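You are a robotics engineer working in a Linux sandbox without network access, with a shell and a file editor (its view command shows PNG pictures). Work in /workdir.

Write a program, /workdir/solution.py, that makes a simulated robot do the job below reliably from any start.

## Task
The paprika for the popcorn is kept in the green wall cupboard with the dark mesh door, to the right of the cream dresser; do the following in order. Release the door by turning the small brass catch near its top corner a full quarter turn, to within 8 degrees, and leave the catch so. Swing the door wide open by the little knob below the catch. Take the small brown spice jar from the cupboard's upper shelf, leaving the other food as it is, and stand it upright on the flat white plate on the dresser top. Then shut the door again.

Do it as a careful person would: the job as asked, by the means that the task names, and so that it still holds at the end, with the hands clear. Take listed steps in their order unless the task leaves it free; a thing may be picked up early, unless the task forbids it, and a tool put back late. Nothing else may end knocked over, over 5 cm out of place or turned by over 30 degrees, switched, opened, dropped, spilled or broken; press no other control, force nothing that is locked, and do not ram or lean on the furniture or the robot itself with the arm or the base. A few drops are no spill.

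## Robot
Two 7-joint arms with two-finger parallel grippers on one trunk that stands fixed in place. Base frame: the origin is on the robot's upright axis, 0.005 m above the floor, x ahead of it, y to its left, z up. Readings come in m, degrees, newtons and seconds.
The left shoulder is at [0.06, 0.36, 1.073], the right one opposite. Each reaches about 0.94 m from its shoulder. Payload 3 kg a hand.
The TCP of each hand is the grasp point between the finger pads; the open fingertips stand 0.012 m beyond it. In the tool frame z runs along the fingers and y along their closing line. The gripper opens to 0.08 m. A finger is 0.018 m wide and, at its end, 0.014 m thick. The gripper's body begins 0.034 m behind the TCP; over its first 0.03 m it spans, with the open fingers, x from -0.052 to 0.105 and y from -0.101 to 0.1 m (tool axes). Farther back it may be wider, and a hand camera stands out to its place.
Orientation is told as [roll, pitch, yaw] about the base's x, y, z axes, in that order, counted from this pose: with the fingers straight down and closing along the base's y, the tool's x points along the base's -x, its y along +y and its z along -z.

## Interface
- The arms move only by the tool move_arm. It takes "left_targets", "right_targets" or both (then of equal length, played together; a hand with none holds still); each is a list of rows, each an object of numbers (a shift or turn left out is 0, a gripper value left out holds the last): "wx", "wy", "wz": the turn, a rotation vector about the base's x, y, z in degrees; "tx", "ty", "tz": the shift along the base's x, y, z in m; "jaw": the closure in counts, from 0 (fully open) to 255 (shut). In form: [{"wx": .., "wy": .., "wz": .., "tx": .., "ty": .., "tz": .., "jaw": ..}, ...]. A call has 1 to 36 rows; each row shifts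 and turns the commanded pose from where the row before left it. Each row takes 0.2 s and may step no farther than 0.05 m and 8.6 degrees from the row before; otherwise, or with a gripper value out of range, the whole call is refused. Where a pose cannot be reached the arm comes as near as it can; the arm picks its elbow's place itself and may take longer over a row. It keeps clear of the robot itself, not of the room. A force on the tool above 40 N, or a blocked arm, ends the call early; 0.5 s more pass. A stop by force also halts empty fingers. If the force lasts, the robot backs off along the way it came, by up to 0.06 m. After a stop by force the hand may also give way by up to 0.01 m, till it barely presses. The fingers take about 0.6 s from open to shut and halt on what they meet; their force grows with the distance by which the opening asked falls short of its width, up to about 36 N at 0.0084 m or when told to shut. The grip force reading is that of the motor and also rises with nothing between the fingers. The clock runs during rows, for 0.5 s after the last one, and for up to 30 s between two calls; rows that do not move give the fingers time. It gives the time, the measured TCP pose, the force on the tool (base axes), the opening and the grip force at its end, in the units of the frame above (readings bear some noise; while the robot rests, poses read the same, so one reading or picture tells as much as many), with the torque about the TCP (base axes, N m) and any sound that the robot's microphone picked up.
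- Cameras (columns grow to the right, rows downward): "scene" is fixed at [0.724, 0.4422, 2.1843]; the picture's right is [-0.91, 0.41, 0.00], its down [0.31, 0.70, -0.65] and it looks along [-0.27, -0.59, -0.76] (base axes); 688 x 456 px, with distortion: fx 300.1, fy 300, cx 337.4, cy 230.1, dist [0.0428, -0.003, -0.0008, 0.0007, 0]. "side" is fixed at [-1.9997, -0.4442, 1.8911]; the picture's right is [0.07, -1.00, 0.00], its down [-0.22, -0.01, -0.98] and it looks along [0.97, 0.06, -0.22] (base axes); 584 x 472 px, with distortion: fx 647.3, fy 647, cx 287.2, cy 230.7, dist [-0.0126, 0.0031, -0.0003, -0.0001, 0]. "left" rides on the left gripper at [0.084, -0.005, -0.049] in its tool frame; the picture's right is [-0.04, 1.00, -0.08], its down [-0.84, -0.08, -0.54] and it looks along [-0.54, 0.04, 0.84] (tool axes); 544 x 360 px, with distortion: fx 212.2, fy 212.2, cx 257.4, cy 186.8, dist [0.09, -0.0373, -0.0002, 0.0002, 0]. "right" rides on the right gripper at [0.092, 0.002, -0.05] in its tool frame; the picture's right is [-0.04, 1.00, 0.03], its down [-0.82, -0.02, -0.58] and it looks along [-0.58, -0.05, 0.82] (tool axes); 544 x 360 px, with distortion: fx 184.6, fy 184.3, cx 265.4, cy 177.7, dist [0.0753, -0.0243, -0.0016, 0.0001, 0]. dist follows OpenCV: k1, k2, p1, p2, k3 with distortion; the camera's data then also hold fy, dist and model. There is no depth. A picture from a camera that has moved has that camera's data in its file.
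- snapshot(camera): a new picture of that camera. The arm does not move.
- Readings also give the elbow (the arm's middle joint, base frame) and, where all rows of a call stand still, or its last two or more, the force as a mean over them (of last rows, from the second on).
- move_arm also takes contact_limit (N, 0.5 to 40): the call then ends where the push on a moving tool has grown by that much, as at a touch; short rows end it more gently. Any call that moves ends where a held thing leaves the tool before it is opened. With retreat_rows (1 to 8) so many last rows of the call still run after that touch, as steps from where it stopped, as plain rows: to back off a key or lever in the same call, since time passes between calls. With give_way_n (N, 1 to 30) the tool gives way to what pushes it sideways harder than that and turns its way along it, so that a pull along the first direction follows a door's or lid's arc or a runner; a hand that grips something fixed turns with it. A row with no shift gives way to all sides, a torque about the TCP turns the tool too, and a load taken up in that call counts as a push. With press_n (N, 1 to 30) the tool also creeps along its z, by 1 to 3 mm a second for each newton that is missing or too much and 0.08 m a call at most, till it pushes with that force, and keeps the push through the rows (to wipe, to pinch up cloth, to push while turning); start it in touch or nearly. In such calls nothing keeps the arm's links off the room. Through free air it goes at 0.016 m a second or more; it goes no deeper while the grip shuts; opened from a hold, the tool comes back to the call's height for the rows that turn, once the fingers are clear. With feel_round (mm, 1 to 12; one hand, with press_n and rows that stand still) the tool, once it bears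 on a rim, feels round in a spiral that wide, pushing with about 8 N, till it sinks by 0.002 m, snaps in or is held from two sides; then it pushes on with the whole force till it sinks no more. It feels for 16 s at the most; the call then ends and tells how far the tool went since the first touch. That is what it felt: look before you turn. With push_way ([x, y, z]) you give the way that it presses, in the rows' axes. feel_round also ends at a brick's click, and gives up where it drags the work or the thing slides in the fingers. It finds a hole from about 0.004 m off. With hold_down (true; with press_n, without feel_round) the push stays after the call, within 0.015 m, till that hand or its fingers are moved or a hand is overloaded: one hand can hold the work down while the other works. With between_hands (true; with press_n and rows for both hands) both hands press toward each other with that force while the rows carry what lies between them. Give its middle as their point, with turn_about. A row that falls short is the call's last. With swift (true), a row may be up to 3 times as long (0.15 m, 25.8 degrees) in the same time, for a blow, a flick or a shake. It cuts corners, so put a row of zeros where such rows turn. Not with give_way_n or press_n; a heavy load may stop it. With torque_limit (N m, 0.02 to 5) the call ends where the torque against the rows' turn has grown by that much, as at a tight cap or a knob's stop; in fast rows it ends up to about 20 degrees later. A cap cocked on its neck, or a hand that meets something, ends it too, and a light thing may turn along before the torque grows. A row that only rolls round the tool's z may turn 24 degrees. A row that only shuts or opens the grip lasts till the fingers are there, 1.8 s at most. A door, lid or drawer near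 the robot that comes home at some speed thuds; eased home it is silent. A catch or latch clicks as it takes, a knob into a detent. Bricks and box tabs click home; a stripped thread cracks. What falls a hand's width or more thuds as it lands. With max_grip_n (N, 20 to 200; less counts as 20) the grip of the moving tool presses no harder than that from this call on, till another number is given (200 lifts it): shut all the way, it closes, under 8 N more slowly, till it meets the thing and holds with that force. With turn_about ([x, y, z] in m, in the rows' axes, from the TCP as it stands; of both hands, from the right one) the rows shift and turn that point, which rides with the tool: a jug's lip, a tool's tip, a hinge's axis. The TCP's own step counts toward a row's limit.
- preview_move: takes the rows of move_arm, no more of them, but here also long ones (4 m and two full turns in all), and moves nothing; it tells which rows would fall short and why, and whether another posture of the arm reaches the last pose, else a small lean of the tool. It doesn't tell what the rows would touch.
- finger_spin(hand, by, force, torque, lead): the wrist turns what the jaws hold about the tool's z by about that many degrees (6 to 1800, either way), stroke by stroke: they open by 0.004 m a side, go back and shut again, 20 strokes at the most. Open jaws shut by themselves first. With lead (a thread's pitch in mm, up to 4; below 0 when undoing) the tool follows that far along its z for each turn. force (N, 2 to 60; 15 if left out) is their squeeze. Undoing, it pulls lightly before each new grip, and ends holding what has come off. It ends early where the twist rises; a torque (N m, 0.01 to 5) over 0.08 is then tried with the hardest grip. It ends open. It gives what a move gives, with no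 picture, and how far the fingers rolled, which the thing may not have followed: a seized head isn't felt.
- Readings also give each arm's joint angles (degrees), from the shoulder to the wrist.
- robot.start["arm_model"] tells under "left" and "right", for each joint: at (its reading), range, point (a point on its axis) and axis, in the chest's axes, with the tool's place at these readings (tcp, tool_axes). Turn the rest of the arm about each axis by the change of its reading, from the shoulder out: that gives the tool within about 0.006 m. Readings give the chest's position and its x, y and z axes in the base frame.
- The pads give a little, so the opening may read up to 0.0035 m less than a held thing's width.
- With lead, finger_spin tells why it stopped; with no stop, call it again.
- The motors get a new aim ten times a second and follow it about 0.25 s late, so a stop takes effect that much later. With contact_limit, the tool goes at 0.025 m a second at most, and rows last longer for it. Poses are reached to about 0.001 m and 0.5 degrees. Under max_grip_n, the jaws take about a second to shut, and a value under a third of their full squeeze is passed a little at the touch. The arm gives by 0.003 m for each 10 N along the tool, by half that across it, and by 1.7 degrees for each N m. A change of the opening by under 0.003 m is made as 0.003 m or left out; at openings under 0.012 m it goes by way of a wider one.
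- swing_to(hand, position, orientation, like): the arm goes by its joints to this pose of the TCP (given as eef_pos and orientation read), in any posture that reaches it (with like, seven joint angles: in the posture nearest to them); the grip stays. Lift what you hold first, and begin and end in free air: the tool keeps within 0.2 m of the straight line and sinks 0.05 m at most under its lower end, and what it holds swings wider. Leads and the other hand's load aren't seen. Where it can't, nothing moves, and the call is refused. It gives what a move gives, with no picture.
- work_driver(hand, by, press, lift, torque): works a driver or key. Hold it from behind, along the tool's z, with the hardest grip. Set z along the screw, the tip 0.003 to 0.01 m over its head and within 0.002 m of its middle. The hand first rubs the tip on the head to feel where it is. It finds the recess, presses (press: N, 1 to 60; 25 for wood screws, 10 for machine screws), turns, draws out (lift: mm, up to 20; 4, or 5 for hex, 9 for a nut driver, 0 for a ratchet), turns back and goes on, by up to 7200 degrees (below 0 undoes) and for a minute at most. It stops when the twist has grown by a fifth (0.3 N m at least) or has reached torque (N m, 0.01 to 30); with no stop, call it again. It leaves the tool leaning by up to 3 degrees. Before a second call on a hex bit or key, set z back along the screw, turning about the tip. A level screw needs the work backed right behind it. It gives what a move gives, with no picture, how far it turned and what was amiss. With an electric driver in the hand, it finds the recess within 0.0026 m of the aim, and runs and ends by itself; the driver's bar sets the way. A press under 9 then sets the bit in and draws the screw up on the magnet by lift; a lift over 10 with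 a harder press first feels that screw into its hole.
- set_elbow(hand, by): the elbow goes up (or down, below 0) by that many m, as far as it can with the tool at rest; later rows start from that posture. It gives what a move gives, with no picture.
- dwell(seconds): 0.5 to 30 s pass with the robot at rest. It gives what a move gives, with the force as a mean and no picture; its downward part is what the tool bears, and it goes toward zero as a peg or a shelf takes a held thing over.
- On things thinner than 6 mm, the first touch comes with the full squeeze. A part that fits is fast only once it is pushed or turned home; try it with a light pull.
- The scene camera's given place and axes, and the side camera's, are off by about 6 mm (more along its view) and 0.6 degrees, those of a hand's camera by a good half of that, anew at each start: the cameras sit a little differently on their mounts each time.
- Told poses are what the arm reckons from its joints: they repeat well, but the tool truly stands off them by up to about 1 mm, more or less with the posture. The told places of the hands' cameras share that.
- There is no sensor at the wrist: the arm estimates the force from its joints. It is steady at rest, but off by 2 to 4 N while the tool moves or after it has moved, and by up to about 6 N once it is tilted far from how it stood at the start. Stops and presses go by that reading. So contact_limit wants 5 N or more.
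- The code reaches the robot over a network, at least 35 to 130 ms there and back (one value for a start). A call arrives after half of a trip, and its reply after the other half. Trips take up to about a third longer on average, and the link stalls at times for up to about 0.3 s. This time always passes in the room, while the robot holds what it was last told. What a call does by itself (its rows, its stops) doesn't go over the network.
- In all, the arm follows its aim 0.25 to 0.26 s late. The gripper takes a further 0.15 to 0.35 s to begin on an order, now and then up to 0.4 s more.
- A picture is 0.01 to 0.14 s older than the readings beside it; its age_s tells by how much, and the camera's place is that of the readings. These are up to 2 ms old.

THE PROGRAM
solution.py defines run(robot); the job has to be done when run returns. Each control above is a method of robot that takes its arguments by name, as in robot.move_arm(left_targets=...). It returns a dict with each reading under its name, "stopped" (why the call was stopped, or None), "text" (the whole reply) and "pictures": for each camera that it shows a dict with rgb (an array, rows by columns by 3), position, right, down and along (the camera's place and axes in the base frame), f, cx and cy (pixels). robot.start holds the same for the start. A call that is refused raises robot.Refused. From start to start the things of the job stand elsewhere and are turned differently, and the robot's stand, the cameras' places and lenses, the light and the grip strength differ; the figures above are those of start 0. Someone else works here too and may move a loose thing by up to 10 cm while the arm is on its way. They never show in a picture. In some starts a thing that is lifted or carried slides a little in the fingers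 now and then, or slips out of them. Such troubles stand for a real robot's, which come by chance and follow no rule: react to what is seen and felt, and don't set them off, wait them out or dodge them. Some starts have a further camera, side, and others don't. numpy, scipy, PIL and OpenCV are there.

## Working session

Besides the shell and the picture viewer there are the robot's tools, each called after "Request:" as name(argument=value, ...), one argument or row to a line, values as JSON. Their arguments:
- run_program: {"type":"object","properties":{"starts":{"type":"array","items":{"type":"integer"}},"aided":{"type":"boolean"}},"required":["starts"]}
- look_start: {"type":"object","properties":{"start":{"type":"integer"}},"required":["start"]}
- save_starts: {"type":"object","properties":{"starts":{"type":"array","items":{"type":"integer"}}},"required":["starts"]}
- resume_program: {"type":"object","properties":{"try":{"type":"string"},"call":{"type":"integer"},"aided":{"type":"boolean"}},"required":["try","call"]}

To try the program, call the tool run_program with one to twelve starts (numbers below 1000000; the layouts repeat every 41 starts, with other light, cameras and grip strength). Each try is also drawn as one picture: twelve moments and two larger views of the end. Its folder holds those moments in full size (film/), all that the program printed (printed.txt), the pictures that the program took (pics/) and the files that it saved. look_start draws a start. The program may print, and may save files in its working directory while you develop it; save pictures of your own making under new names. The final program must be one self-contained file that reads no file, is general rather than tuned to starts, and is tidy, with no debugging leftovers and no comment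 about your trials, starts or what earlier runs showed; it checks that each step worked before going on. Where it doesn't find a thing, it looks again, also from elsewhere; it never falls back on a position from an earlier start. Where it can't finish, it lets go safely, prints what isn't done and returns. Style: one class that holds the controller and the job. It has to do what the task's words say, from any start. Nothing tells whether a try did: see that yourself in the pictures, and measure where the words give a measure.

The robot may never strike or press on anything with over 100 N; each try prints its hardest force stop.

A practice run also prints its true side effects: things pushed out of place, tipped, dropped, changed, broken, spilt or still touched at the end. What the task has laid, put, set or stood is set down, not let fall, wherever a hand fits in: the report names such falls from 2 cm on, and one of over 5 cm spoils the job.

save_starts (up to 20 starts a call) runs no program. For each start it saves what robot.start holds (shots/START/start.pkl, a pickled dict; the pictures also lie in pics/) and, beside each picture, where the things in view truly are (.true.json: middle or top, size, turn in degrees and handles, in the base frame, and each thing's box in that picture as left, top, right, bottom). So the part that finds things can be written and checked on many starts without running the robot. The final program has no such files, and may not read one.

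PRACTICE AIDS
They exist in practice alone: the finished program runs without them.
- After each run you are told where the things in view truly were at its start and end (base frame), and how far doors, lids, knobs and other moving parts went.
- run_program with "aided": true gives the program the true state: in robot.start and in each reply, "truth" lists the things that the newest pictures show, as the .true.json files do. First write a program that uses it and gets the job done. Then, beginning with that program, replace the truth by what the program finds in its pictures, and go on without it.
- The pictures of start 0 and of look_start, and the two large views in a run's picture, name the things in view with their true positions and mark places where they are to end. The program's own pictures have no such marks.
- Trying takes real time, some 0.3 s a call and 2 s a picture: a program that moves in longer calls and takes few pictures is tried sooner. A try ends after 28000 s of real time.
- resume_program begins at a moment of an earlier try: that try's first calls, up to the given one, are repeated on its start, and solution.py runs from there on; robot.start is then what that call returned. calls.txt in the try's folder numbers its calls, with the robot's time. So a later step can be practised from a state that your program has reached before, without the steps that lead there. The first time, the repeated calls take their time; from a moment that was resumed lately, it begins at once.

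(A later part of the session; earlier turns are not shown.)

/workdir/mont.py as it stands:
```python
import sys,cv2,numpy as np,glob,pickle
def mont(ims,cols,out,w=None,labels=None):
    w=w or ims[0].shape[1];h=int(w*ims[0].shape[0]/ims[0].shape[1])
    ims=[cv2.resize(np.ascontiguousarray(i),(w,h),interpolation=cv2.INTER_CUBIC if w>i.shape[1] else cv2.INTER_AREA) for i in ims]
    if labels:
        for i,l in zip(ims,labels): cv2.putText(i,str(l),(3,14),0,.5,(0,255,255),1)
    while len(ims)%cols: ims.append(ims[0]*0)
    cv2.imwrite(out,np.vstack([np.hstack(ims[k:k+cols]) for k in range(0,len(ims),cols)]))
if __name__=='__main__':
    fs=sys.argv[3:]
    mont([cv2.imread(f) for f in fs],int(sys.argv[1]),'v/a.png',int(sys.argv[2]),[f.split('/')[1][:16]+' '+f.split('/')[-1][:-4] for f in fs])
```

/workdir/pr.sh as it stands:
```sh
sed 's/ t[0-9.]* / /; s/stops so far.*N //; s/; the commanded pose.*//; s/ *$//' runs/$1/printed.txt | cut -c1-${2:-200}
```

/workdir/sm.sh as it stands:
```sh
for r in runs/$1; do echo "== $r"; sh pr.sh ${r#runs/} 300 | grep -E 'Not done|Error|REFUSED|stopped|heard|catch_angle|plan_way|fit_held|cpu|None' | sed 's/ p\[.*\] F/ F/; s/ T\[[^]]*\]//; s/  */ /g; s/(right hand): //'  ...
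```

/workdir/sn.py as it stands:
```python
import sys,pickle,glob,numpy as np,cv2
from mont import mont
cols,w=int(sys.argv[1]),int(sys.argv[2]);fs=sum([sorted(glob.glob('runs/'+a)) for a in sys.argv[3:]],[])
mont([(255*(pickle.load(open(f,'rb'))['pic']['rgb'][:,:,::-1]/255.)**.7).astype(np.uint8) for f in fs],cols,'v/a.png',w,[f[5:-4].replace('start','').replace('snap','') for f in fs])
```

Request:
run_program(
  starts=[10,11,12,14,15,16,17,18],
  aided=true,
)

```text
start 10: the program ran to its end; ended at 618 s after 266 calls; force stops 0; side effects: none; picture: runs/018_start10/film.png
truly, at the start (base frame, m): meat safe catch middle [0.608, -0.809, 1.495], turned to -0.0 degrees (shut 0.0, open 90.0); meat safe door middle [0.411, -0.815, 1.415], turned to 0.0 degrees (shut 0.0, open 105.0); spice jar middle [0.317, -0.988, 1.464], turned 125.0 degrees; enamel plate middle [0.663, 0.107, 0.865], turned -4.0 degrees; cheese wheel middle [0.308, -0.917, 1.249], turned 156.0 degrees; grater crank middle [0.746, 0.442, 0.943], turned to 0.0 degrees (shut 0.0, open 360.0); dry salami middle [0.443, -0.918, 1.445], turned 176.0 degrees
truly, at the end (base frame, m): meat safe catch middle [0.623, -0.811, 1.51], turned to 90.0 degrees (shut 0.0, open 90.0); meat safe door middle [0.411, -0.815, 1.415], turned to -0.0 degrees (shut 0.0, open 105.0); spice jar middle [0.317, -0.988, 1.464], turned 125.0 degrees; enamel plate middle [0.663, 0.107, 0.865], turned -4.0 degrees; dry salami middle [0.443, -0.918, 1.445], turned 176.0 degrees; dry salami middle [0.489, -0.993, 1.445], turned 176.0 degrees; grater crank middle [0.746, 0.442, 0.943], turned to 0.0 degrees (shut 0.0, open 360.0); ham sandwich middle [0.516, -0.94, 1.228]; cheese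 wheel middle [0.308, -0.917, 1.249], turned 156.0 degrees; napkin ring drawer middle [0.925, -0.57, 1.311], slid to 0.0 (shut 0.0, open 0.122); tea ball drawer middle [0.917, -0.683, 1.311], slid to 0.0 (shut 0.0, open 0.122)
truly, parts that move: meat safe catch turns from 0 (shut) to 90 (open) degrees: -0 at the start, -0 to 90 on the way, 90 at the end; meat safe door turns from 0 (shut) to 105 (open) degrees: 0 at the start, 0 to 104.6 on the way, -0 at the end; grater crank turns from 0 (shut) to 360 (open) degrees: 0 at the start, 0 to 0 on the way, 0 at the end; tea ball drawer slides from 0 (shut) to 122 (open) mm: 0 at the start, 0 to 0 on the way, 0 at the end; napkin ring drawer slides from 0 (shut) to 122 (open) mm: 0 at the start, 0 to 0 on the way, 0 at the end; calendar weekday dial turns from 0 (shut) to 270 (open) degrees: 177.4 at the start, 177.4 to 177.4 on the way, 177.4 at the end; calendar month dial turns from 0 (shut) to 308 (open) degrees: 150.8 at the start, 150.8 to 150.8 on the way, 150.8 at the end; dial scale pan slides from 0 (shut) to 30 (open) mm: 0 at the start, 0 to 0 on the way, 0 at the end

start 11: the program ran to its end; ended at 283 s after 121 calls; force stops 0; side effects: none; picture: runs/018_start11/film.png
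truly, at the start (base frame, m): meat safe catch middle [0.714, -0.732, 1.507], turned to -0.0 degrees (shut 0.0, open 90.0); meat safe door middle [0.52, -0.769, 1.426], turned to 0.0 degrees (shut 0.0, open 105.0); spice jar middle [0.475, -0.821, 1.476], turned 1.0 degrees; enamel plate middle [0.663, 0.145, 0.877], turned 5.0 degrees; cheese wheel middle [0.435, -0.874, 1.261], turned 168.0 degrees; grater crank middle [0.652, 0.526, 0.954], turned to 0.0 degrees (shut 0.0, open 360.0); sandwich press lid middle [-0.005, -0.797, 0.95], turned to -0.0 degrees (shut 0.0, open 100.0); lard pot middle [0.902, 0.592, 1.444], turned -85.0 degrees; lard pot lid middle [0.902, 0.592, 1.46], turned -85.0 degrees; sunflower oil bottle middle [0.932, 0.469, 1.563], turned -85.0 degrees; mould drawer middle [0.942, 0.117, 1.323], slid to 0.0 (shut 0.0, open 0.122)
truly, at the end (base frame, m): meat safe catch middle [0.729, -0.731, 1.522], turned to 90.0 degrees (shut 0.0, open 90.0); meat safe door middle [0.52, -0.769, 1.426], turned to 0.0 degrees (shut 0.0, open 105.0); spice jar middle [0.657, 0.153, 0.912], turned 114.0 degrees; enamel plate middle [0.663, 0.145, 0.877], turned 5.0 degrees; dry salami middle [0.637, -0.848, 1.456], turned -160.0 degrees; grater crank middle [0.652, 0.526, 0.954], turned to 0.0 degrees (shut 0.0, open 360.0); dry salami middle [0.659, -0.937, 1.456], turned 179.0 degrees; ham sandwich middle [0.644, -0.875, 1.24]; lard pot middle [0.902, 0.592, 1.444], turned -85.0 degrees; napkin ring drawer middle [0.989, -0.445, 1.323], slid to 0.0 (shut 0.0, open 0.122); tea ball drawer middle [0.998, -0.558, 1.323], slid to 0.0 (shut 0.0, open 0.122); lard pot lid middle [0.902, 0.592, 1.46], turned -85.0 degrees; cheese wheel middle [0.435, -0.874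, 1.261], turned 168.0 degrees; mould drawer middle [0.942, 0.117, 1.323], slid to 0.0 (shut 0.0, open 0.122); sunflower oil bottle middle [0.932, 0.469, 1.563], turned -85.0 degrees
truly, parts that move: meat safe catch turns from 0 (shut) to 90 (open) degrees: -0 at the start, -0 to 90 on the way, 90 at the end; meat safe door turns from 0 (shut) to 105 (open) degrees: 0 at the start, 0 to 104.7 on the way, 0 at the end; grater crank turns from 0 (shut) to 360 (open) degrees: 0 at the start, 0 to 0 on the way, 0 at the end; sandwich press lid turns from 0 (shut) to 100 (open) degrees: -0 at the start, -0 to -0 on the way, -0 at the end; mould drawer slides from 0 (shut) to 122 (open) mm: 0 at the start, 0 to 0 on the way, 0 at the end; egg cup drawer slides from 0 (shut) to 122 (open) mm: 0 at the start, 0 to 0 on the way, 0 at the end; cake candle drawer slides from 0 (shut) to 122 (open) mm: 0 at the start, 0 to 0 on the way, 0 at the end; napkin ring drawer slides from 0 (shut) to 122 (open) mm: 0 at the start, 0 to 0 on the way, 0 at the end

start 12: the program ran to its end; ended at 367 s after 135 calls; force stops 0; side effects: none; picture: runs/018_start12/film.png
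truly, at the start (base frame, m): meat safe catch middle [0.606, -0.805, 1.491], turned to -0.0 degrees (shut 0.0, open 90.0); meat safe door middle [0.411, -0.83, 1.411], turned to 0.0 degrees (shut 0.0, open 105.0); spice jar middle [0.314, -0.908, 1.456], turned -161.0 degrees; enamel plate middle [0.608, 0.073, 0.861], turned 1.0 degrees; lard pot middle [0.873, 0.505, 1.429], turned -89.0 degrees; cheese wheel middle [0.37, -0.948, 1.242], turned 151.0 degrees; grater crank middle [0.62, 0.454, 0.939], turned to 0.0 degrees (shut 0.0, open 360.0); sunflower oil bottle middle [0.896, 0.38, 1.548], turned -89.0 degrees
truly, at the end (base frame, m): meat safe catch middle [0.621, -0.805, 1.507], turned to 90.0 degrees (shut 0.0, open 90.0); meat safe door middle [0.411, -0.83, 1.411], turned to -0.0 degrees (shut 0.0, open 105.0); spice jar middle [0.612, 0.071, 0.892], turned -20.0 degrees; enamel plate middle [0.608, 0.073, 0.861], turned 1.0 degrees; dry salami middle [0.537, -0.906, 1.441], turned 163.0 degrees; lard pot middle [0.873, 0.505, 1.429], turned -89.0 degrees; grater crank middle [0.62, 0.454, 0.939], turned to 0.0 degrees (shut 0.0, open 360.0); sunflower oil bottle middle [0.896, 0.38, 1.548], turned -89.0 degrees; dry salami middle [0.506, -1.007, 1.441], turned -178.0 degrees; ham sandwich middle [0.528, -0.944, 1.224]; napkin ring drawer middle [0.898, -0.536, 1.307], slid to 0.0 (shut 0.0, open 0.122); tea ball drawer middle [0.9, -0.648, 1.307], slid to 0.0 (shut 0.0, open 0.122); cheese wheel middle [0.37, -0.948, 1.242], turned 151.0 degrees; enamel mug middle [0.839, -0.313, 1.432], turned -176.0 degrees; egg cup drawer middle [0.895, -0.423, 1.307], slid to 0.0 (shut 0.0, open 0.122)
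truly, parts that move: meat safe catch turns from 0 (shut) to 90 (open) degrees: -0 at the start, -0 to 90 on the way, 90 at the end; meat safe door turns from 0 (shut) to 105 (open) degrees: 0 at the start, 0 to 104.6 on the way, -0 at the end; grater crank turns from 0 (shut) to 360 (open) degrees: 0 at the start, 0 to 0 on the way, 0 at the end; dial scale pan slides from 0 (shut) to 30 (open) mm: 0 at the start, 0 to 0 on the way, 0 at the end; egg cup drawer slides from 0 (shut) to 122 (open) mm: 0 at the start, 0 to 0 on the way, 0 at the end; cake candle drawer slides from 0 (shut) to 122 (open) mm: 0 at the start, 0 to 0 on the way, 0 at the end; napkin ring drawer slides from 0 (shut) to 122 (open) mm: 0 at the start, 0 to 0 on the way, 0 at the end; tea ball drawer slides from 0 (shut) to 122 (open) mm: 0 at the start, 0 to 0 on the way, 0 at the end

start 14: the program ran to its end; ended at 350 s after 139 calls; force stops 0; side effects: none; picture: runs/018_start14/film.png
truly, at the start (base frame, m): meat safe catch middle [0.586, -0.813, 1.506], turned to -0.0 degrees (shut 0.0, open 90.0); meat safe door middle [0.389, -0.821, 1.425], turned to 0.0 degrees (shut 0.0, open 105.0); spice jar middle [0.303, -0.871, 1.474], turned -154.0 degrees; enamel plate middle [0.665, 0.062, 0.876], turned -4.0 degrees; cheese wheel middle [0.345, -0.91, 1.256], turned -150.0 degrees; grater crank middle [0.709, 0.44, 0.953], turned to 0.0 degrees (shut 0.0, open 360.0); lard pot middle [0.966, 0.469, 1.443], turned -94.0 degrees; dry salami middle [0.482, -0.901, 1.455], turned 148.0 degrees; lard pot lid middle [0.966, 0.469, 1.459], turned -94.0 degrees
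truly, at the end (base frame, m): meat safe catch middle [0.601, -0.814, 1.521], turned to 90.0 degrees (shut 0.0, open 90.0); meat safe door middle [0.389, -0.821, 1.425], turned to -0.0 degrees (shut 0.0, open 105.0); spice jar middle [0.666, 0.071, 0.91], turned -14.0 degrees; enamel plate middle [0.665, 0.062, 0.876], turned -4.0 degrees; dry salami middle [0.482, -0.901, 1.455], turned 148.0 degrees; grater crank middle [0.709, 0.44, 0.953], turned to 0.0 degrees (shut 0.0, open 360.0); dry salami middle [0.476, -0.99, 1.455], turned 163.0 degrees; cheese wheel middle [0.345, -0.91, 1.256], turned -150.0 degrees; ham sandwich middle [0.496, -0.944, 1.239]; napkin ring drawer middle [0.9, -0.569, 1.322], slid to 0.0 (shut 0.0, open 0.122); tea ball drawer middle [0.893, -0.682, 1.322], slid to 0.0 (shut 0.0, open 0.122); lard pot middle [0.966, 0.469, 1.443], turned -94.0 degrees; lard pot lid middle [0.966, 0.469, 1.459], turned -94.0 degrees
truly, parts that move: meat safe catch turns from 0 (shut) to 90 (open) degrees: -0 at the start, -0 to 90 on the way, 90 at the end; meat safe door turns from 0 (shut) to 105 (open) degrees: 0 at the start, 0 to 104.5 on the way, -0 at the end; grater crank turns from 0 (shut) to 360 (open) degrees: 0 at the start, 0 to 0 on the way, 0 at the end; dial scale pan slides from 0 (shut) to 30 (open) mm: 0 at the start, 0 to 0 on the way, 0 at the end; tea ball drawer slides from 0 (shut) to 122 (open) mm: 0 at the start, 0 to 0 on the way, 0 at the end; napkin ring drawer slides from 0 (shut) to 122 (open) mm: 0 at the start, 0 to 0 on the way, 0 at the end; calendar weekday dial turns from 0 (shut) to 270 (open) degrees: 27.1 at the start, 27.1 to 27.1 on the way, 27.1 at the end; calendar month dial turns from 0 (shut) to 308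 (open) degrees: 63.7 at the start, 63.7 to 63.7 on the way, 63.7 at the end

start 15: the program ran to its end; ended at 385 s after 145 calls; force stops 0; side effects: none; picture: runs/018_start15/film.png
truly, at the start (base frame, m): meat safe catch middle [0.611, -0.799, 1.502], turned to -0.0 degrees (shut 0.0, open 90.0); meat safe door middle [0.416, -0.823, 1.422], turned to 0.0 degrees (shut 0.0, open 105.0); spice jar middle [0.276, -0.886, 1.468], turned -34.0 degrees; enamel plate middle [0.591, 0.061, 0.872], turned 179.0 degrees; grater crank middle [0.638, 0.459, 0.95], turned to 0.0 degrees (shut 0.0, open 360.0); cheese wheel middle [0.38, -0.959, 1.255], turned 172.0 degrees; sunflower oil bottle middle [0.913, 0.383, 1.559], turned -89.0 degrees
truly, at the end (base frame, m): meat safe catch middle [0.626, -0.799, 1.518], turned to 90.0 degrees (shut 0.0, open 90.0); meat safe door middle [0.416, -0.823, 1.422], turned to -0.0 degrees (shut 0.0, open 105.0); spice jar middle [0.581, 0.059, 0.904], turned 127.0 degrees; enamel plate middle [0.591, 0.061, 0.872], turned 179.0 degrees; dry salami middle [0.515, -0.907, 1.451], turned 171.0 degrees; grater crank middle [0.638, 0.459, 0.95], turned to 0.0 degrees (shut 0.0, open 360.0); dry salami middle [0.446, -0.975, 1.451], turned 157.0 degrees; sunflower oil bottle middle [0.913, 0.383, 1.559], turned -89.0 degrees; ham sandwich middle [0.532, -0.937, 1.235]; tea ball drawer middle [0.907, -0.646, 1.318], slid to 0.0 (shut 0.0, open 0.122); napkin ring drawer middle [0.906, -0.533, 1.318], slid to 0.0 (shut 0.0, open 0.122); cheese wheel middle [0.38, -0.959, 1.255], turned 172.0 degrees
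truly, parts that move: meat safe catch turns from 0 (shut) to 90 (open) degrees: -0 at the start, -0 to 90 on the way, 90 at the end; meat safe door turns from 0 (shut) to 105 (open) degrees: 0 at the start, 0 to 104 on the way, -0 at the end; grater crank turns from 0 (shut) to 360 (open) degrees: 0 at the start, 0 to 0 on the way, 0 at the end; dial scale pan slides from 0 (shut) to 30 (open) mm: 0 at the start, 0 to 0 on the way, 0 at the end; tea ball drawer slides from 0 (shut) to 122 (open) mm: 0 at the start, 0 to 0 on the way, 0 at the end; napkin ring drawer slides from 0 (shut) to 122 (open) mm: 0 at the start, 0 to 0 on the way, 0 at the end; calendar weekday dial turns from 0 (shut) to 270 (open) degrees: 99.6 at the start, 99.6 to 99.6 on the way, 99.6 at the end; calendar month dial turns from 0 (shut) to 308 (open) degrees: 3.8 at the start, 3.8 to 3.8 on the way, 3.8 at the end

start 16: the program ran to its end; ended at 256 s after 113 calls; force stops 0; side effects: none; picture: runs/018_start16/film.png
truly, at the start (base frame, m): meat safe catch middle [0.652, -0.8, 1.502], turned to -0.0 degrees (shut 0.0, open 90.0); meat safe door middle [0.456, -0.822, 1.421], turned to 0.0 degrees (shut 0.0, open 105.0); spice jar middle [0.371, -0.899, 1.47], turned -177.0 degrees; enamel plate middle [0.667, 0.079, 0.872], turned 1.0 degrees; cheese wheel middle [0.367, -1.003, 1.252], turned 133.0 degrees; grater crank middle [0.684, 0.459, 0.949], turned to 0.0 degrees (shut 0.0, open 360.0); lard pot middle [0.937, 0.506, 1.439], turned -89.0 degrees; lard pot lid middle [0.937, 0.506, 1.455], turned -89.0 degrees; ham sandwich middle [0.572, -0.937, 1.235]; dry salami middle [0.58, -0.887, 1.451], turned -165.0 degrees; sunflower oil bottle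 middle [0.959, 0.382, 1.558], turned -89.0 degrees; sandwich press lid middle [-0.07, -0.811, 0.945], turned to -0.0 degrees (shut 0.0, open 100.0)
truly, at the end (base frame, m): meat safe catch middle [0.667, -0.8, 1.517], turned to 90.0 degrees (shut 0.0, open 90.0); meat safe door middle [0.456, -0.822, 1.421], turned to -0.0 degrees (shut 0.0, open 105.0); spice jar middle [0.661, 0.078, 0.907], turned -48.0 degrees; enamel plate middle [0.667, 0.079, 0.872], turned 1.0 degrees; dry salami middle [0.58, -0.887, 1.451], turned -165.0 degrees; grater crank middle [0.684, 0.459, 0.949], turned to 0.0 degrees (shut 0.0, open 360.0); dry salami middle [0.549, -0.993, 1.451], turned -180.0 degrees; ham sandwich middle [0.572, -0.937, 1.235]; lard pot middle [0.937, 0.506, 1.439], turned -89.0 degrees; lard pot lid middle [0.937, 0.506, 1.455], turned -89.0 degrees; napkin ring drawer middle [0.948, -0.534, 1.318], slid to 0.0 (shut 0.0, open 0.122); tea ball drawer middle [0.949, -0.647, 1.318], slid to 0.0 (shut 0.0, open 0.122); sunflower oil bottle middle [0.959, 0.382, 1.558], turned -89.0 degrees
truly, parts that move: meat safe catch turns from 0 (shut) to 90 (open) degrees: -0 at the start, -0 to 90 on the way, 90 at the end; meat safe door turns from 0 (shut) to 105 (open) degrees: 0 at the start, 0 to 104.6 on the way, -0 at the end; grater crank turns from 0 (shut) to 360 (open) degrees: 0 at the start, 0 to 0 on the way, 0 at the end; sandwich press lid turns from 0 (shut) to 100 (open) degrees: -0 at the start, -0 to -0 on the way, -0 at the end; dial scale pan slides from 0 (shut) to 30 (open) mm: 0 at the start, 0 to 0 on the way, 0 at the end; egg cup drawer slides from 0 (shut) to 122 (open) mm: 0 at the start, 0 to 0 on the way, 0 at the end; napkin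 ring drawer slides from 0 (shut) to 122 (open) mm: 0 at the start, 0 to 0 on the way, 0 at the end; cake candle drawer slides from 0 (shut) to 122 (open) mm: 0 at the start, 0 to 0 on the way, 0 at the end

start 17: the program ran to its end; ended at 341 s after 167 calls; force stops 0; side effects: none; picture: runs/018_start17/film.png
truly, at the start (base frame, m): meat safe catch middle [0.567, -0.847, 1.504], turned to -0.0 degrees (shut 0.0, open 90.0); meat safe door middle [0.371, -0.861, 1.423], turned to 0.0 degrees (shut 0.0, open 105.0); spice jar middle [0.486, -0.909, 1.471], turned 7.0 degrees; enamel plate middle [0.62, 0.03, 0.874], turned -2.0 degrees; grater crank middle [0.653, 0.409, 0.951], turned to 0.0 degrees (shut 0.0, open 360.0); cheese wheel middle [0.321, -0.982, 1.258], turned -134.0 degrees; sunflower oil bottle middle [0.925, 0.32, 1.56], turned -92.0 degrees
truly, at the end (base frame, m): meat safe catch middle [0.582, -0.847, 1.519], turned to 90.0 degrees (shut 0.0, open 90.0); meat safe door middle [0.371, -0.861, 1.423], turned to -0.0 degrees (shut 0.0, open 105.0); spice jar middle [0.618, 0.037, 0.907], turned 53.0 degrees; enamel plate middle [0.62, 0.03, 0.874], turned -2.0 degrees; ham sandwich middle [0.481, -0.98, 1.237]; dry salami middle [0.467, -0.974, 1.452], turned 175.0 degrees; dry salami middle [0.455, -1.042, 1.452], turned 178.0 degrees; cheese wheel middle [0.321, -0.982, 1.258], turned -134.0 degrees; tea ball drawer middle [0.87, -0.707, 1.32], slid to 0.0 (shut 0.0, open 0.122); grater crank middle [0.653, 0.409, 0.951], turned to 0.0 degrees (shut 0.0, open 360.0); napkin ring drawer middle [0.874, -0.594, 1.32], slid to 0.0 (shut 0.0, open 0.122); dry salami middle [0.41, -1.111, 1.452], turned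 -172.0 degrees; dial scale pan middle [0.696, -0.542, 1.062], slid to 0.0 (shut 0.0, open 0.03); sunflower oil bottle middle [0.925, 0.32, 1.56], turned -92.0 degrees; egg cup drawer middle [0.878, -0.481, 1.32], slid to 0.0 (shut 0.0, open 0.122); calendar month dial middle [0.961, -0.952, 1.334], turned to 294.4 degrees (shut 0.0, open 308.0)
truly, parts that move: meat safe catch turns from 0 (shut) to 90 (open) degrees: -0 at the start, -0 to 90 on the way, 90 at the end; meat safe door turns from 0 (shut) to 105 (open) degrees: 0 at the start, 0 to 105 on the way, -0 at the end; grater crank turns from 0 (shut) to 360 (open) degrees: 0 at the start, 0 to 0 on the way, 0 at the end; dial scale pan slides from 0 (shut) to 30 (open) mm: 0 at the start, 0 to 0 on the way, 0 at the end; egg cup drawer slides from 0 (shut) to 122 (open) mm: 0 at the start, 0 to 0 on the way, 0 at the end; cake candle drawer slides from 0 (shut) to 122 (open) mm: 0 at the start, 0 to 0 on the way, 0 at the end; tea ball drawer slides from 0 (shut) to 122 (open) mm: 0 at the start, 0 to 0 on the way, 0 at the end; napkin ring drawer slides from 0 (shut) to 122 (open) mm: 0 at the start, 0 to 0 on the way, 0 at the end

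start 18: the program ran to its end; ended at 376 s after 128 calls; force stops 0; side effects: dry salami tipped; dry salami on the floor; dry salami was pushed out of place; dry salami was dropped, not set down; picture: runs/018_start18/film.png
truly, at the start (base frame, m): meat safe catch middle [0.581, -0.869, 1.496], turned to -0.0 degrees (shut 0.0, open 90.0); meat safe door middle [0.385, -0.874, 1.415], turned to 0.0 degrees (shut 0.0, open 105.0); spice jar middle [0.29, -1.064, 1.466], turned -128.0 degrees; enamel plate middle [0.677, 0.004, 0.866], turned -5.0 degrees; cheese wheel middle [0.327, -0.971, 1.248], turned 124.0 degrees; grater crank middle [0.729, 0.381, 0.943], turned to 0.0 degrees (shut 0.0, open 360.0); lard pot middle [0.986, 0.405, 1.433], turned -95.0 degrees; lard pot lid middle [0.986, 0.405, 1.449], turned -95.0 degrees
truly, at the end (base frame, m): meat safe catch middle [0.597, -0.87, 1.511], turned to 90.0 degrees (shut 0.0, open 90.0); meat safe door middle [0.385, -0.874, 1.415], turned to -0.0 degrees (shut 0.0, open 105.0); spice jar middle [0.29, -1.064, 1.466], turned -128.0 degrees; enamel plate middle [0.677, 0.004, 0.866], turned -5.0 degrees; grater crank middle [0.729, 0.381, 0.943], turned to 0.0 degrees (shut 0.0, open 360.0); dry salami middle [0.492, -1.059, 1.444], turned 176.0 degrees; ham sandwich middle [0.489, -0.999, 1.229]; cheese wheel middle [0.327, -0.971, 1.248], turned 124.0 degrees; napkin ring drawer middle [0.9, -0.632, 1.312], slid to 0.0 (shut 0.0, open 0.122); tea ball drawer middle [0.891, -0.745, 1.312], slid to 0.0 (shut 0.0, open 0.122); lard pot middle [0.986, 0.405, 1.433], turned -95.0 degrees; lard pot lid middle [0.986, 0.405, 1.449], turned -95.0 degrees
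truly, parts that move: meat safe catch turns from 0 (shut) to 90 (open) degrees: -0 at the start, -0 to 90 on the way, 90 at the end; meat safe door turns from 0 (shut) to 105 (open) degrees: 0 at the start, 0 to 104.2 on the way, -0 at the end; grater crank turns from 0 (shut) to 360 (open) degrees: 0 at the start, 0 to 0 on the way, 0 at the end; dial scale pan slides from 0 (shut) to 30 (open) mm: 0 at the start, 0 to 0 on the way, 0 at the end; tea ball drawer slides from 0 (shut) to 122 (open) mm: 0 at the start, 0 to 0 on the way, 0 at the end; napkin ring drawer slides from 0 (shut) to 122 (open) mm: 0 at the start, 0 to 0 on the way, 0 at the end; egg cup drawer slides from 0 (shut) to 122 (open) mm: 0 at the start, 0 to 0 on the way, 0 at the end; calendar weekday dial turns from 0 (shut) to 270 (open) degrees: 45 at the start, 45 to 45 on the way, 45 at the end
```

```bash
cd /workdir && sh sm.sh '018_*' | cut -c1-1500; sh pr.sh 018_start18 170 | awk '/door_angle/{n++} n==2' | sed 's/ T\[[^]]*\]//' | head -70
```

```text
== runs/018_start10
catch_angle [-1. 0.94];catch_angle [89. 0.94];plan_way_in 0.0078 [ 0.9041 0.02 -0.4269]; 82 move_ [7,10] F[3.9,2.1,-3.0] g0.08 [90.0, 104.6] stopped in row 4 the force on the tool changed by as much as was asked; 83 move_ [9,10] F[6.2,1.1,-0.5] g0.08 [90.0, 104.6] stopped in row 3 the force on the tool changed by as much as was asked;plan_way_in 0.0078 [ 0.9042 0.02 -0.4267];plan_way_in 0.0075 [ 0.9049 0.02 -0.4252]; 109 move_ [9,10] F[4.1,2,-2.8] g0.08 [90.0, 104.6] stopped in row 5 the force on the tool changed by as much as was asked;plan_way_in 0.0077 [ 0.9051 0.02 -0.4247];plan_way_in 0.0073 [ 0.9038 0.0181 -0.4277]; 137 move_ [9,10] F[1.8,0.7,-2.4] g0.08 [90.0, 104.6] stopped in row 5 the force on the tool changed by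 as much as was asked;plan_way_in 0.0073 [ 0.906 0.02 -0.4227]; 164 move_ [10,10] F[2.6,2.4,-0.5] g0.08 [90.0, 104.6] stopped in row 7 the force on the tool changed by as much as was asked;plan_way_in 0.0075 [ 0.9043 0.0194 -0.4264]; 192 move_ [11,10] F[-0.3,2,-2.6] g0.08 [90.0, 104.6] stopped in row 7 the force on the tool changed by as much as was asked;plan_way_in 0.0073 [ 0.905 0.0193 -0.4251];plan_way_in 0.0080 [ 0.9044 0.02 -0.4262]; 219 move_ [10,10] F[2.9,1.6,-1.5] g0.08 [90.0, 104.6] stopped in row 7 the force on the tool changed by as much as was asked;Not done: stand the jar on the plate (the jar couldn't be taken).; 256 move_ [12,15] F[3.2,-1.5,-4.1] g0.0255 [90.0, 0.0] heard: click stopped in row 10 the force on the tool changed by as much as;ca
== runs/018_start11
catch_angle [-1. 0.95];catch_angle [89. 0.89];plan_way_in 0.0319 [ 0.9621 0.0069 -0.2725];spot_plate 0.36 None;fit_held_jar 0.60 foot [ 0.0001 0.0002 -0.0001] swing 2; 84 move_ [36,5] F[0.4,-0.1,3.7] g0.0427 [90.0, 104.7] stopped in row 36 the force on the tool changed by as much as was asked; 112 move_ [12,15] F[-5.9,1.4,4.0] g0.0255 [90.0, -0.0] heard: click stopped in row 12 the force on the tool changed by as much as;catch_angle [86. 0.86];cpu 24.210355422;
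== runs/018_start12
catch_angle [-2. 0.91];catch_angle [92. 0.89];plan_way_in 0.0278 [ 0.9373 -0.02 -0.348 ];fit_held_jar 0.55 foot [-0.0229 -0.0044 -0.0146] swing 21; 99 move_ [36,5] F[-0.1,2.1,-2.7] g0.0336 [90.0, 104.6] stopped in row 34 the force on the tool changed by as much as was asked; 125 move_ [12,15] F[-0.9,2.2,-0.4] g0.0255 [90.0, -0.0] heard: click stopped in row 12 the force on the tool changed by as much a;catch_angle [90. 0.83];cpu 32.423701812;
== runs/018_start14
catch_angle [-2. 0.92];catch_angle [88. 0.89];plan_way_in 0.0303 [ 0.914 -0.0199 -0.4053];fit_held_jar 0.57 foot [-0.0023 -0.0006 -0.0032] swing 4; 96 move_ [36,5] F[-4.8,-2,3.6] g0.0427 [90.0, 104.4] stopped in row 36 the force on the tool changed by as much as was asked; 130 move_ [12,15] F[1,-4.6,5.5] g0.0256 [90.0, 0.0] heard: click stopped in row 10 the force on the tool changed by as much as wa;catch_angle [84. 0.84];cpu 36.767545448;
== runs/018_start15
catch_angle [-2. 0.94];catch_angle [92. 0.89];plan_way_in 0.0123 [ 0.9299 -0.1 -0.3538];plan_way_in 0.0129 [ 0.9394 -0.02 -0.3423];fit_held_jar 0.66 foot [-0. -0.0011 0.0073] swing 6; 96 move_ [36,5] F[-1,1.9,3.2] g0.0392 [90.0, 104.0] stopped in row 35 the force on the tool changed by as much as was asked; 134 move_ [12,15] F[-0.4,-1,1.3] g0.0256 [90.0, 0.0] heard: click stopped in row 11 the force on the tool changed by as much as w;catch_angle [85. 0.83];cpu 32.856451883;
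== runs/018_start16
catch_angle [0. 0.94];catch_angle [88. 0.95];plan_way_in 0.0286 [ 0.963 -0.02 -0.2687];plan_way_in 0.0299 [ 0.9596 -0.02 -0.2805];spot_plate 0.36 None;fit_held_jar 0.74 foot [-0.0037 -0.0001 -0.0043] swing 7; 78 move_ [36,5] F[0.6,1.3,1.9] g0.0429 [90.0, 104.6] stopped in row 32 the force on the tool changed by as much as was asked; 103 move_ [12,15] F[-1.4,11.4,0.8] g0.0255 [90.0, -0.0] heard: click;catch_angle [90. 0.88];cpu 20.936088351;
== runs/018_start17
catch_angle [-1. 0.94];catch_angle [88. 0.89];plan_way_in 0.0180 [ 0.9467 0.02 -0.3214]; 59 move_ [5,10] F[2.3,1.6,0.5] g0.08 [90.0, 105.0] the right forearm leant on something, up to 45 N hardest press of base, trunk ;plan_way_in 0.0189 [ 0.9337 0.02 -0.3576];plan_way_in 0.0213 [ 0.9434 0.02 -0.3312]; 84 move_ [14,10] F[2.2,-0.1,0.8] g0.0412 [90.0, 105.0] the right forearm leant on something, up to 45 N hardest press of base, tr; 85 move_ [13,10] F[3.1,0.5,1.0] g0.0412 [90.0, 105.0] the right forearm leant on something, up to 45 N hardest press of base, tru;fit_held_jar 0.60 foot [-0.0081 -0.0067 -0.0014] swing 4; 101 move_ [10,5] F[4.1,-0.8,1.8] g0.0412 [90.0, 105.0] hardest press of base, trunk or arm so far: 57 N stops so far: 3 stopped i; 132 move_ [12,15] F[3,-0.9,0.8] g0.0257 [90.0, -0.0] heard: click hardest press of base, trunk or arm so far: 57 N stops so far: ; 144 move_ [12,15] F[-0.3,1,3.1] g0.0254 [90.0, 0.0] hardest press of base, trunk or arm so far: 57 N stops so far: 3 stopped in r; 154 move_ [12,15] F[-0.2,1.5,5.1] g0.0257 [90.0, -0.0] hardest press of base, trunk or arm so far: 57 N stops so far: 3 stopped i; 164 move_ [12,15] F[2.4,2.1,4.8] g0.0257 [90.0, -0.0] hardest press of base, trunk or arm so far: 57 N stops so far: 3 stopped in;Not done: shut the door (the door stays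 at 1 degrees).;cpu 29.334550254;
== runs/018_start18
catch_angle [-3. 0.94];catch_angle [89. 0.94];plan_way_in 0.0141 [ 0.9167 -0.02 -0.399 ]; 82 move_ [7,10] F[2.6,1.4,-2.0] g0.08 [90.0, 104.2] stopped in row 4 the force on the tool changed by as much as was asked; 83 move_ [9,10] F[2,1.7,-1.2] g0.08 [90.0, 104.2] stopped in row 4 the force on the tool changed by as much as was asked; 84 move_ [9,10] F[2.9,0.2,-1.3] g0.08 [90.0, 104.2] stopped in row 4 the force on the tool changed by as much as was asked; 85 move_ [10,10] F[1.6,0.8,-1.1] g0.08 [90.0, 104.2] stopped in row 4 the force on the tool changed by as much as was asked;Not done: stand the jar on the plate (the hand is held up in the cupboard).; 88 move_ [24] F[1,-0.4,-0.6] g0.0551 [90.0, 104.2] heard: thud; 118 move_ [12,15] F[1.6,5.4,-1.1] g0.0255 [90.0, -0.0] heard: click stopped in row 12 the force on the tool changed by as much as;catch_angle [88. 0.9];cpu 34.90698934;
door_angle [104.4    0.81] 104.6
  37 move_ [3,200] p[0.077,-0.5137,1.3412] q[-63,-60,-37,133,39,122,-44] F[3,-0.8,-2.0] g0.08 [90.0, 104.2]
find_way 4.9
  38 move_ [17] p[-0.1893,-0.4128,1.1239] q[-85,-48,-58,132,-22,128,-54] F[1.5,-0.8,-0.7] g0.08 [90.0, 104.2]
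  39 set_e [0.027240239754701797] p[-0.1886,-0.4136,1.1243] q[-93,-40,-54,133,-21,125,-62] F[2,-0.8,-0.8] g0.08 [90.0, 104.2]
  40 move_ [3] p[-0.2258,-0.3941,1.1191] q[-93,-36,-58,129,-26,124,-62] F[2.4,-1.3,-0.4] g0.08 [90.0, 104.2]
  41 move_ [24] p[-0.411,-0.3521,1.5165] q[-90,-17,-50,74,-71,116,-107] F[1.1,-1.5,-1.8] g0.08 [90.0, 104.2]
  42 move_ [24] p[-0.6086,-0.4437,1.3101] q[-103,8,-71,93,-9,51,-129] F[0.4,-1.1,-2.0] g0.08 [90.0, 104.2]
  43 move_ [24] p[-0.4983,-0.4207,1.0669] q[-122,-12,-54,144,-9,6,-134] F[1.2,-0.8,-0.5] g0.08 [90.0, 104.2]
  44 move_ [24] p[-0.5528,-0.4707,1.4031] q[-134,-15,-32,106,-16,33,-139] F[0,0.2,-0.9] g0.08 [90.0, 104.2]
  45 move_ [31] p[0.0884,-0.4116,1.8854] q[-125,-48,8,67,-19,53,-163] F[0,0.5,-4.6] g0.08 [90.0, 104.2]
  46 move_ [18] p[0.4832,-0.7748,1.4994] q[-143,-63,61,95,-8,42,-124] F[0.3,1.4,-3.4] g0.08 [90.0, 104.2]
  47 move_ [1] p[0.4831,-0.7751,1.4992] q[-143,-63,61,95,-8,42,-124] F[0.1,1,-3.6] g0.08 [90.0, 104.2]
  49 move_ [5] p[0.3582,-0.7721,1.4978] q[-122,-55,45,122,-11,14,-136] F[0.4,1.7,-3.2] g0.08 [90.0, 104.2]
fit_jar [ 0.116  -0.2081  0.0224  0.8214]
spot_jar [0.9  0.82]
plan_way_in 0.0141 [ 0.9167 -0.02   -0.399 ]
find_way 8.7
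  51 move_ [24] p[0.5079,-0.6299,1.3055] q[-60,-34,27,139,10,13,-154] F[1.7,1.4,-0.9] g0.08 [90.0, 104.2]
  52 move_ [24] p[0.5964,-0.1316,1.2197] q[0,-17,25,132,55,15,-174] F[2,-1.8,-0.7] g0.08 [90.0, 104.2]
  53 move_ [24] p[0.5164,0.1097,1.1202] q[13,16,20,106,70,69,-171] F[0.9,-1.6,-2.8] g0.08 [90.0, 104.2]
  54 move_ [24] p[0.5115,-0.0653,0.9017] q[24,16,6,124,13,48,-150] F[2.2,-0.6,1.2] g0.08 [90.0, 104.2]
  55 move_ [24] p[0.0453,0.1199,0.9229] q[56,-1,32,152,-36,8,-139] F[1.2,-1.8,0.3] g0.08 [90.0, 104.2]
  56 move_ [32] p[0.32,0.1052,1.019] q[62,-7,-2,148,-9,6,-144] F[1.6,-1.5,-0.1] g0.08 [90.0, 104.2]
  57 move_ [24] p[0.6282,-0.104,1.0056] q[70,12,-45,126,-32,22,-115] F[2.7,0.2,-0.1] g0.08 [90.0, 104.2]
  58 move_ [24] p[0.3005,0.0573,0.9538] q[101,-2,-43,140,11,42,-156] F[0.5,-0.4,0.7] g0.08 [90.0, 104.2]
  59 move_ [24] p[0.458,0.1249,1.4988] q[77,0,-40,78,61,70,-158] F[0.4,-2.1,-2.1] g0.08 [90.0, 104.2]
  60 move_ [29] p[0.3654,0.1181,1.5055] q[67,16,-41,74,112,122,-132] F[-0.6,-1.6,-4.0] g0.08 [90.0, 104.2]
find_way 2.7
  61 move_ [18] p[0.6415,-0.0108,1.1014] q[63,34,-59,101,99,97,-138] F[1,-1.2,-2.4] g0.08 [90.0, 104.2]
  62 set_e [-0.009826703848957005] p[0.6414,-0.0109,1.1015] q[64,35,-61,101,100,98,-138] F[0.7,-1.5,-2.9] g0.08 [90.0, 104.2]
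  63 move_ [9] p[0.65,0.0735,1.2477] q[59,37,-56,82,113,102,-148] F[0.3,-2.2,-3.1] g0.08 [90.0, 104.2]
  64 move_ [3] p[0.685,0.0759,1.2329] q[56,40,-53,80,118,97,-144] F[1.4,-1.9,-3.0] g0.08 [90.0, 104.2]
  65 set_e [-0.05069205458537884] p[0.6855,0.0766,1.2328] q[66,56,-78,82,141,109,-136] F[1.5,-1.8,-2.6] g0.08 [90.0, 104.2]
  66 move_ [12] p[0.6359,-0.0844,1.1936] q[68,57,-94,98,122,132,-141] F[-0.3,-2.2,-2.3] g0.08 [90.0, 104.2]
  67 move_ [24] p[0.6615,-0.6382,1.292] q[28,71,-122,88,100,107,-169] F[1.2,0.9,0.2] g0.08 [90.0, 104.2]
  68 move_ [13] p[0.4198,-0.8034,1.4879] q[15,82,-139,96,69,68,-169] F[1.2,1.6,-3.1] g0.08 [90.0, 104.2]
find_way 0.2
  69 set_e [-0.03146832997397975] p[0.4198,-0.8039,1.4876] q[6,88,-146,95,79,76,-171] F[0.9,1.2,-1.7] g0.08 [90.0, 104.2]
  70 move_ [1] p[0.4199,-0.8051,1.4877] q[7,88,-146,95,79,76,-171] F[1.1,0.9,-1.3] g0.08 [90.0, 104.2]
true jar [ 0.1178 -0.2074  0.2703] [0.0917 0.0945 0.2589] 0
fit_jar [ 0.1162 -0.2079  0.0225  0.8602]
  72 move_ [9,10] p[0.4036,-0.8539,1.4789] q[9,80,-136,94,76,67,-172] F[1.3,1,-1.5] g0.08 [90.0, 104.2]
  73 set_e [-0.025484613229081573] p[0.403,-0.8544,1.4788] q[3,85,-142,93,84,74,-173] F[1,0.6,-1.2] g0.08 [90.0, 104.2]
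  74 move_ [10,10] p[0.3788,-0.91,1.4689] q[4,75,-132,90,83,67,-180] F[1.5,1.3,-1.5] g0.08 [90.0, 104.2]
  75 set_e [-0.021372821079381318] p[0.3784,-0.9102,1.4688] q[-1,79,-137,90,90,73,-180] F[1.6,1.2,-1.3] g0.08 [90.0, 104.2]
  76 move_ [12,10] p[0.3446,-0.9713,1.4809] q[-7,71,-130,85,98,68,-176] F[1.5,1.6,-1.2] g0.08 [90.0, 104.2]
  77 move_ [9,10] p[0.3145,-1.0019,1.4764] q[-15,73,-131,79,93,69,-180] F[5.6,0.2,-3.2] g0.08 [90.0, 104.2]
  78 set_e [0.007074166540319778] p[0.3143,-1.0022,1.4768] q[-13,71,-129,79,90,67,-180] F[5.5,0.8,-2.8] g0.08 [90.0, 104.2]
  79 move_ [4,10] p[0.3029,-1.0119,1.4766] q[-16,73,-129,77,87,65,-177] F[9.9,-0.8,-2.8] g0.08 [90.0, 104.2]
true jar [ 0.1178 -0.2074  0.2703] [0.0129 0.0064 0.0528] 0
fit_jar [ 0.1172 -0.2067  0.0228  0.7199]
  81 set_e [-0.008405643792926295] p[0.3026,-1.0123,1.4761] q[-17,75,-131,77,90,67,-178] F[9.3,-1.2,-3.4] g0.08 [90.0, 104.2]
  82 move_ [7,10] p[0.3016,-1.0133,1.4774] q[-17,75,-131,77,89,66,-177] F[2.6,1.4,-2.0] g0.08 [90.0, 104.2] stopped in row 4 (right hand): the force o
  83 move_ [9,10] p[0.3086,-1.0085,1.4761] q[-16,72,-130,77,90,68,-179] F[2,1.7,-1.2] g0.08 [90.0, 104.2] stopped in row 4 (right hand): the force on t
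  84 move_ [9,10] p[0.3144,-1.004,1.4767] q[-14,71,-129,78,91,68,-180] F[2.9,0.2,-1.3] g0.08 [90.0, 104.2] stopped in row 4 (right hand): the force on 
  85 move_ [10,10] p[0.3168,-1.0012,1.4755] q[-13,70,-128,79,91,68,-180] F[1.6,0.8,-1.1] g0.08 [90.0, 104.2] stopped in row 4 (right hand): the force 
Not done: stand the jar on the plate (the hand is held up in the cupboard).
  86 move_ [3,200] p[0.317,-1.0013,1.4755] q[-13,70,-128,79,91,68,-180] F[1.7,0.2,-1.3] g0.08 [90.0, 104.2]
  87 move_ [3,200] p[0.3169,-1.0013,1.4755] q[-13,70,-128,79,91,68,-180] F[1.1,0.5,-1.1] g0.0551 [90.0, 104.2]
find_way 9.0
  88 move_ [24] p[0.6451,-0.5891,1.3374] q[47,67,-124,108,109,93,-148] F[1,-0.4,-0.6] g0.0551 [90.0, 104.2] heard: thud
  89 move_ [22] p[0.5267,-0.0852,1.1004] q[101,56,-104,137,118,114,-108] F[2.1,-2.1,-1.0] g0.0551 [90.0, 104.2]
  90 set_e [0.016694411051133114] p[0.5266,-0.085,1.1007] q[102,53,-104,137,115,111,-109] F[1.5,-1.6,-1.2] g0.0551 [90.0, 104.2]
  91 move_ [1] p[0.5083,-0.0639,1.0714] q[104,54,-101,137,114,112,-111] F[1.6,-2.2,-2.3] g0.0551 [90.0, 104.2]
  92 move_ [8] p[0.323,-0.0042,0.8473] q[112,66,-78,140,104,115,-127] F[0.4,-0.4,-0.3] g0.0551 [90.0, 104.2]
  93 set_e [-0.008057271492729164] p[0.3234,-0.0042,0.8474] q[112,66,-78,140,104,115,-127] F[0.4,-0.5,-0.3] g0.0551 [90.0, 104.2]
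  94 move_ [8] p[0.304,-0.104,0.7302] q[98,74,-62,141,105,116,-122] F[-0.9,-1.9,-2.9] g0.0551 [90.0, 104.2]
  95 set_e [0.06640634903312481] p[0.3046,-0.1045,0.7298] q[88,60,-55,140,96,102,-125] F[-0.1,-1.8,-3.2] g0.0551 [90.0, 104.2]
  96 set_e [0.07141269505101944] p[0.3046,-0.1044,0.73] q[67,42,-37,140,84,81,-125] F[-0.4,-2.1,-2.1] g0.0551 [90.0, 104.2]
```

```bash
cd /workdir && ls runs/018_start1[08]/snap*[SJ].pkl | tr '\n' ' ' | sed 's/runs.018_//g' ; python sn.py 4 420 '018_start18/snap*[SJ].pkl' '018_start10/snap0*[SJ].pkl'
```

```text
start10/snap06S.pkl start10/snap07S.pkl start10/snap08J.pkl start10/snap09S.pkl start10/snap10S.pkl start10/snap11J.pkl start10/snap12S.pkl start10/snap13S.pkl start10/snap14J.pkl start10/snap15S.pkl start10/snap16S.pkl start10/snap17J.pkl start10/snap18S.pkl start10/snap19S.pkl start10/snap20J.pkl start10/snap21S.pkl start10/snap22S.pkl start10/snap23J.pkl start18/snap06S.pkl start18/snap07S.pkl start18/snap08J.pkl start18/snap09J.pkl 
```

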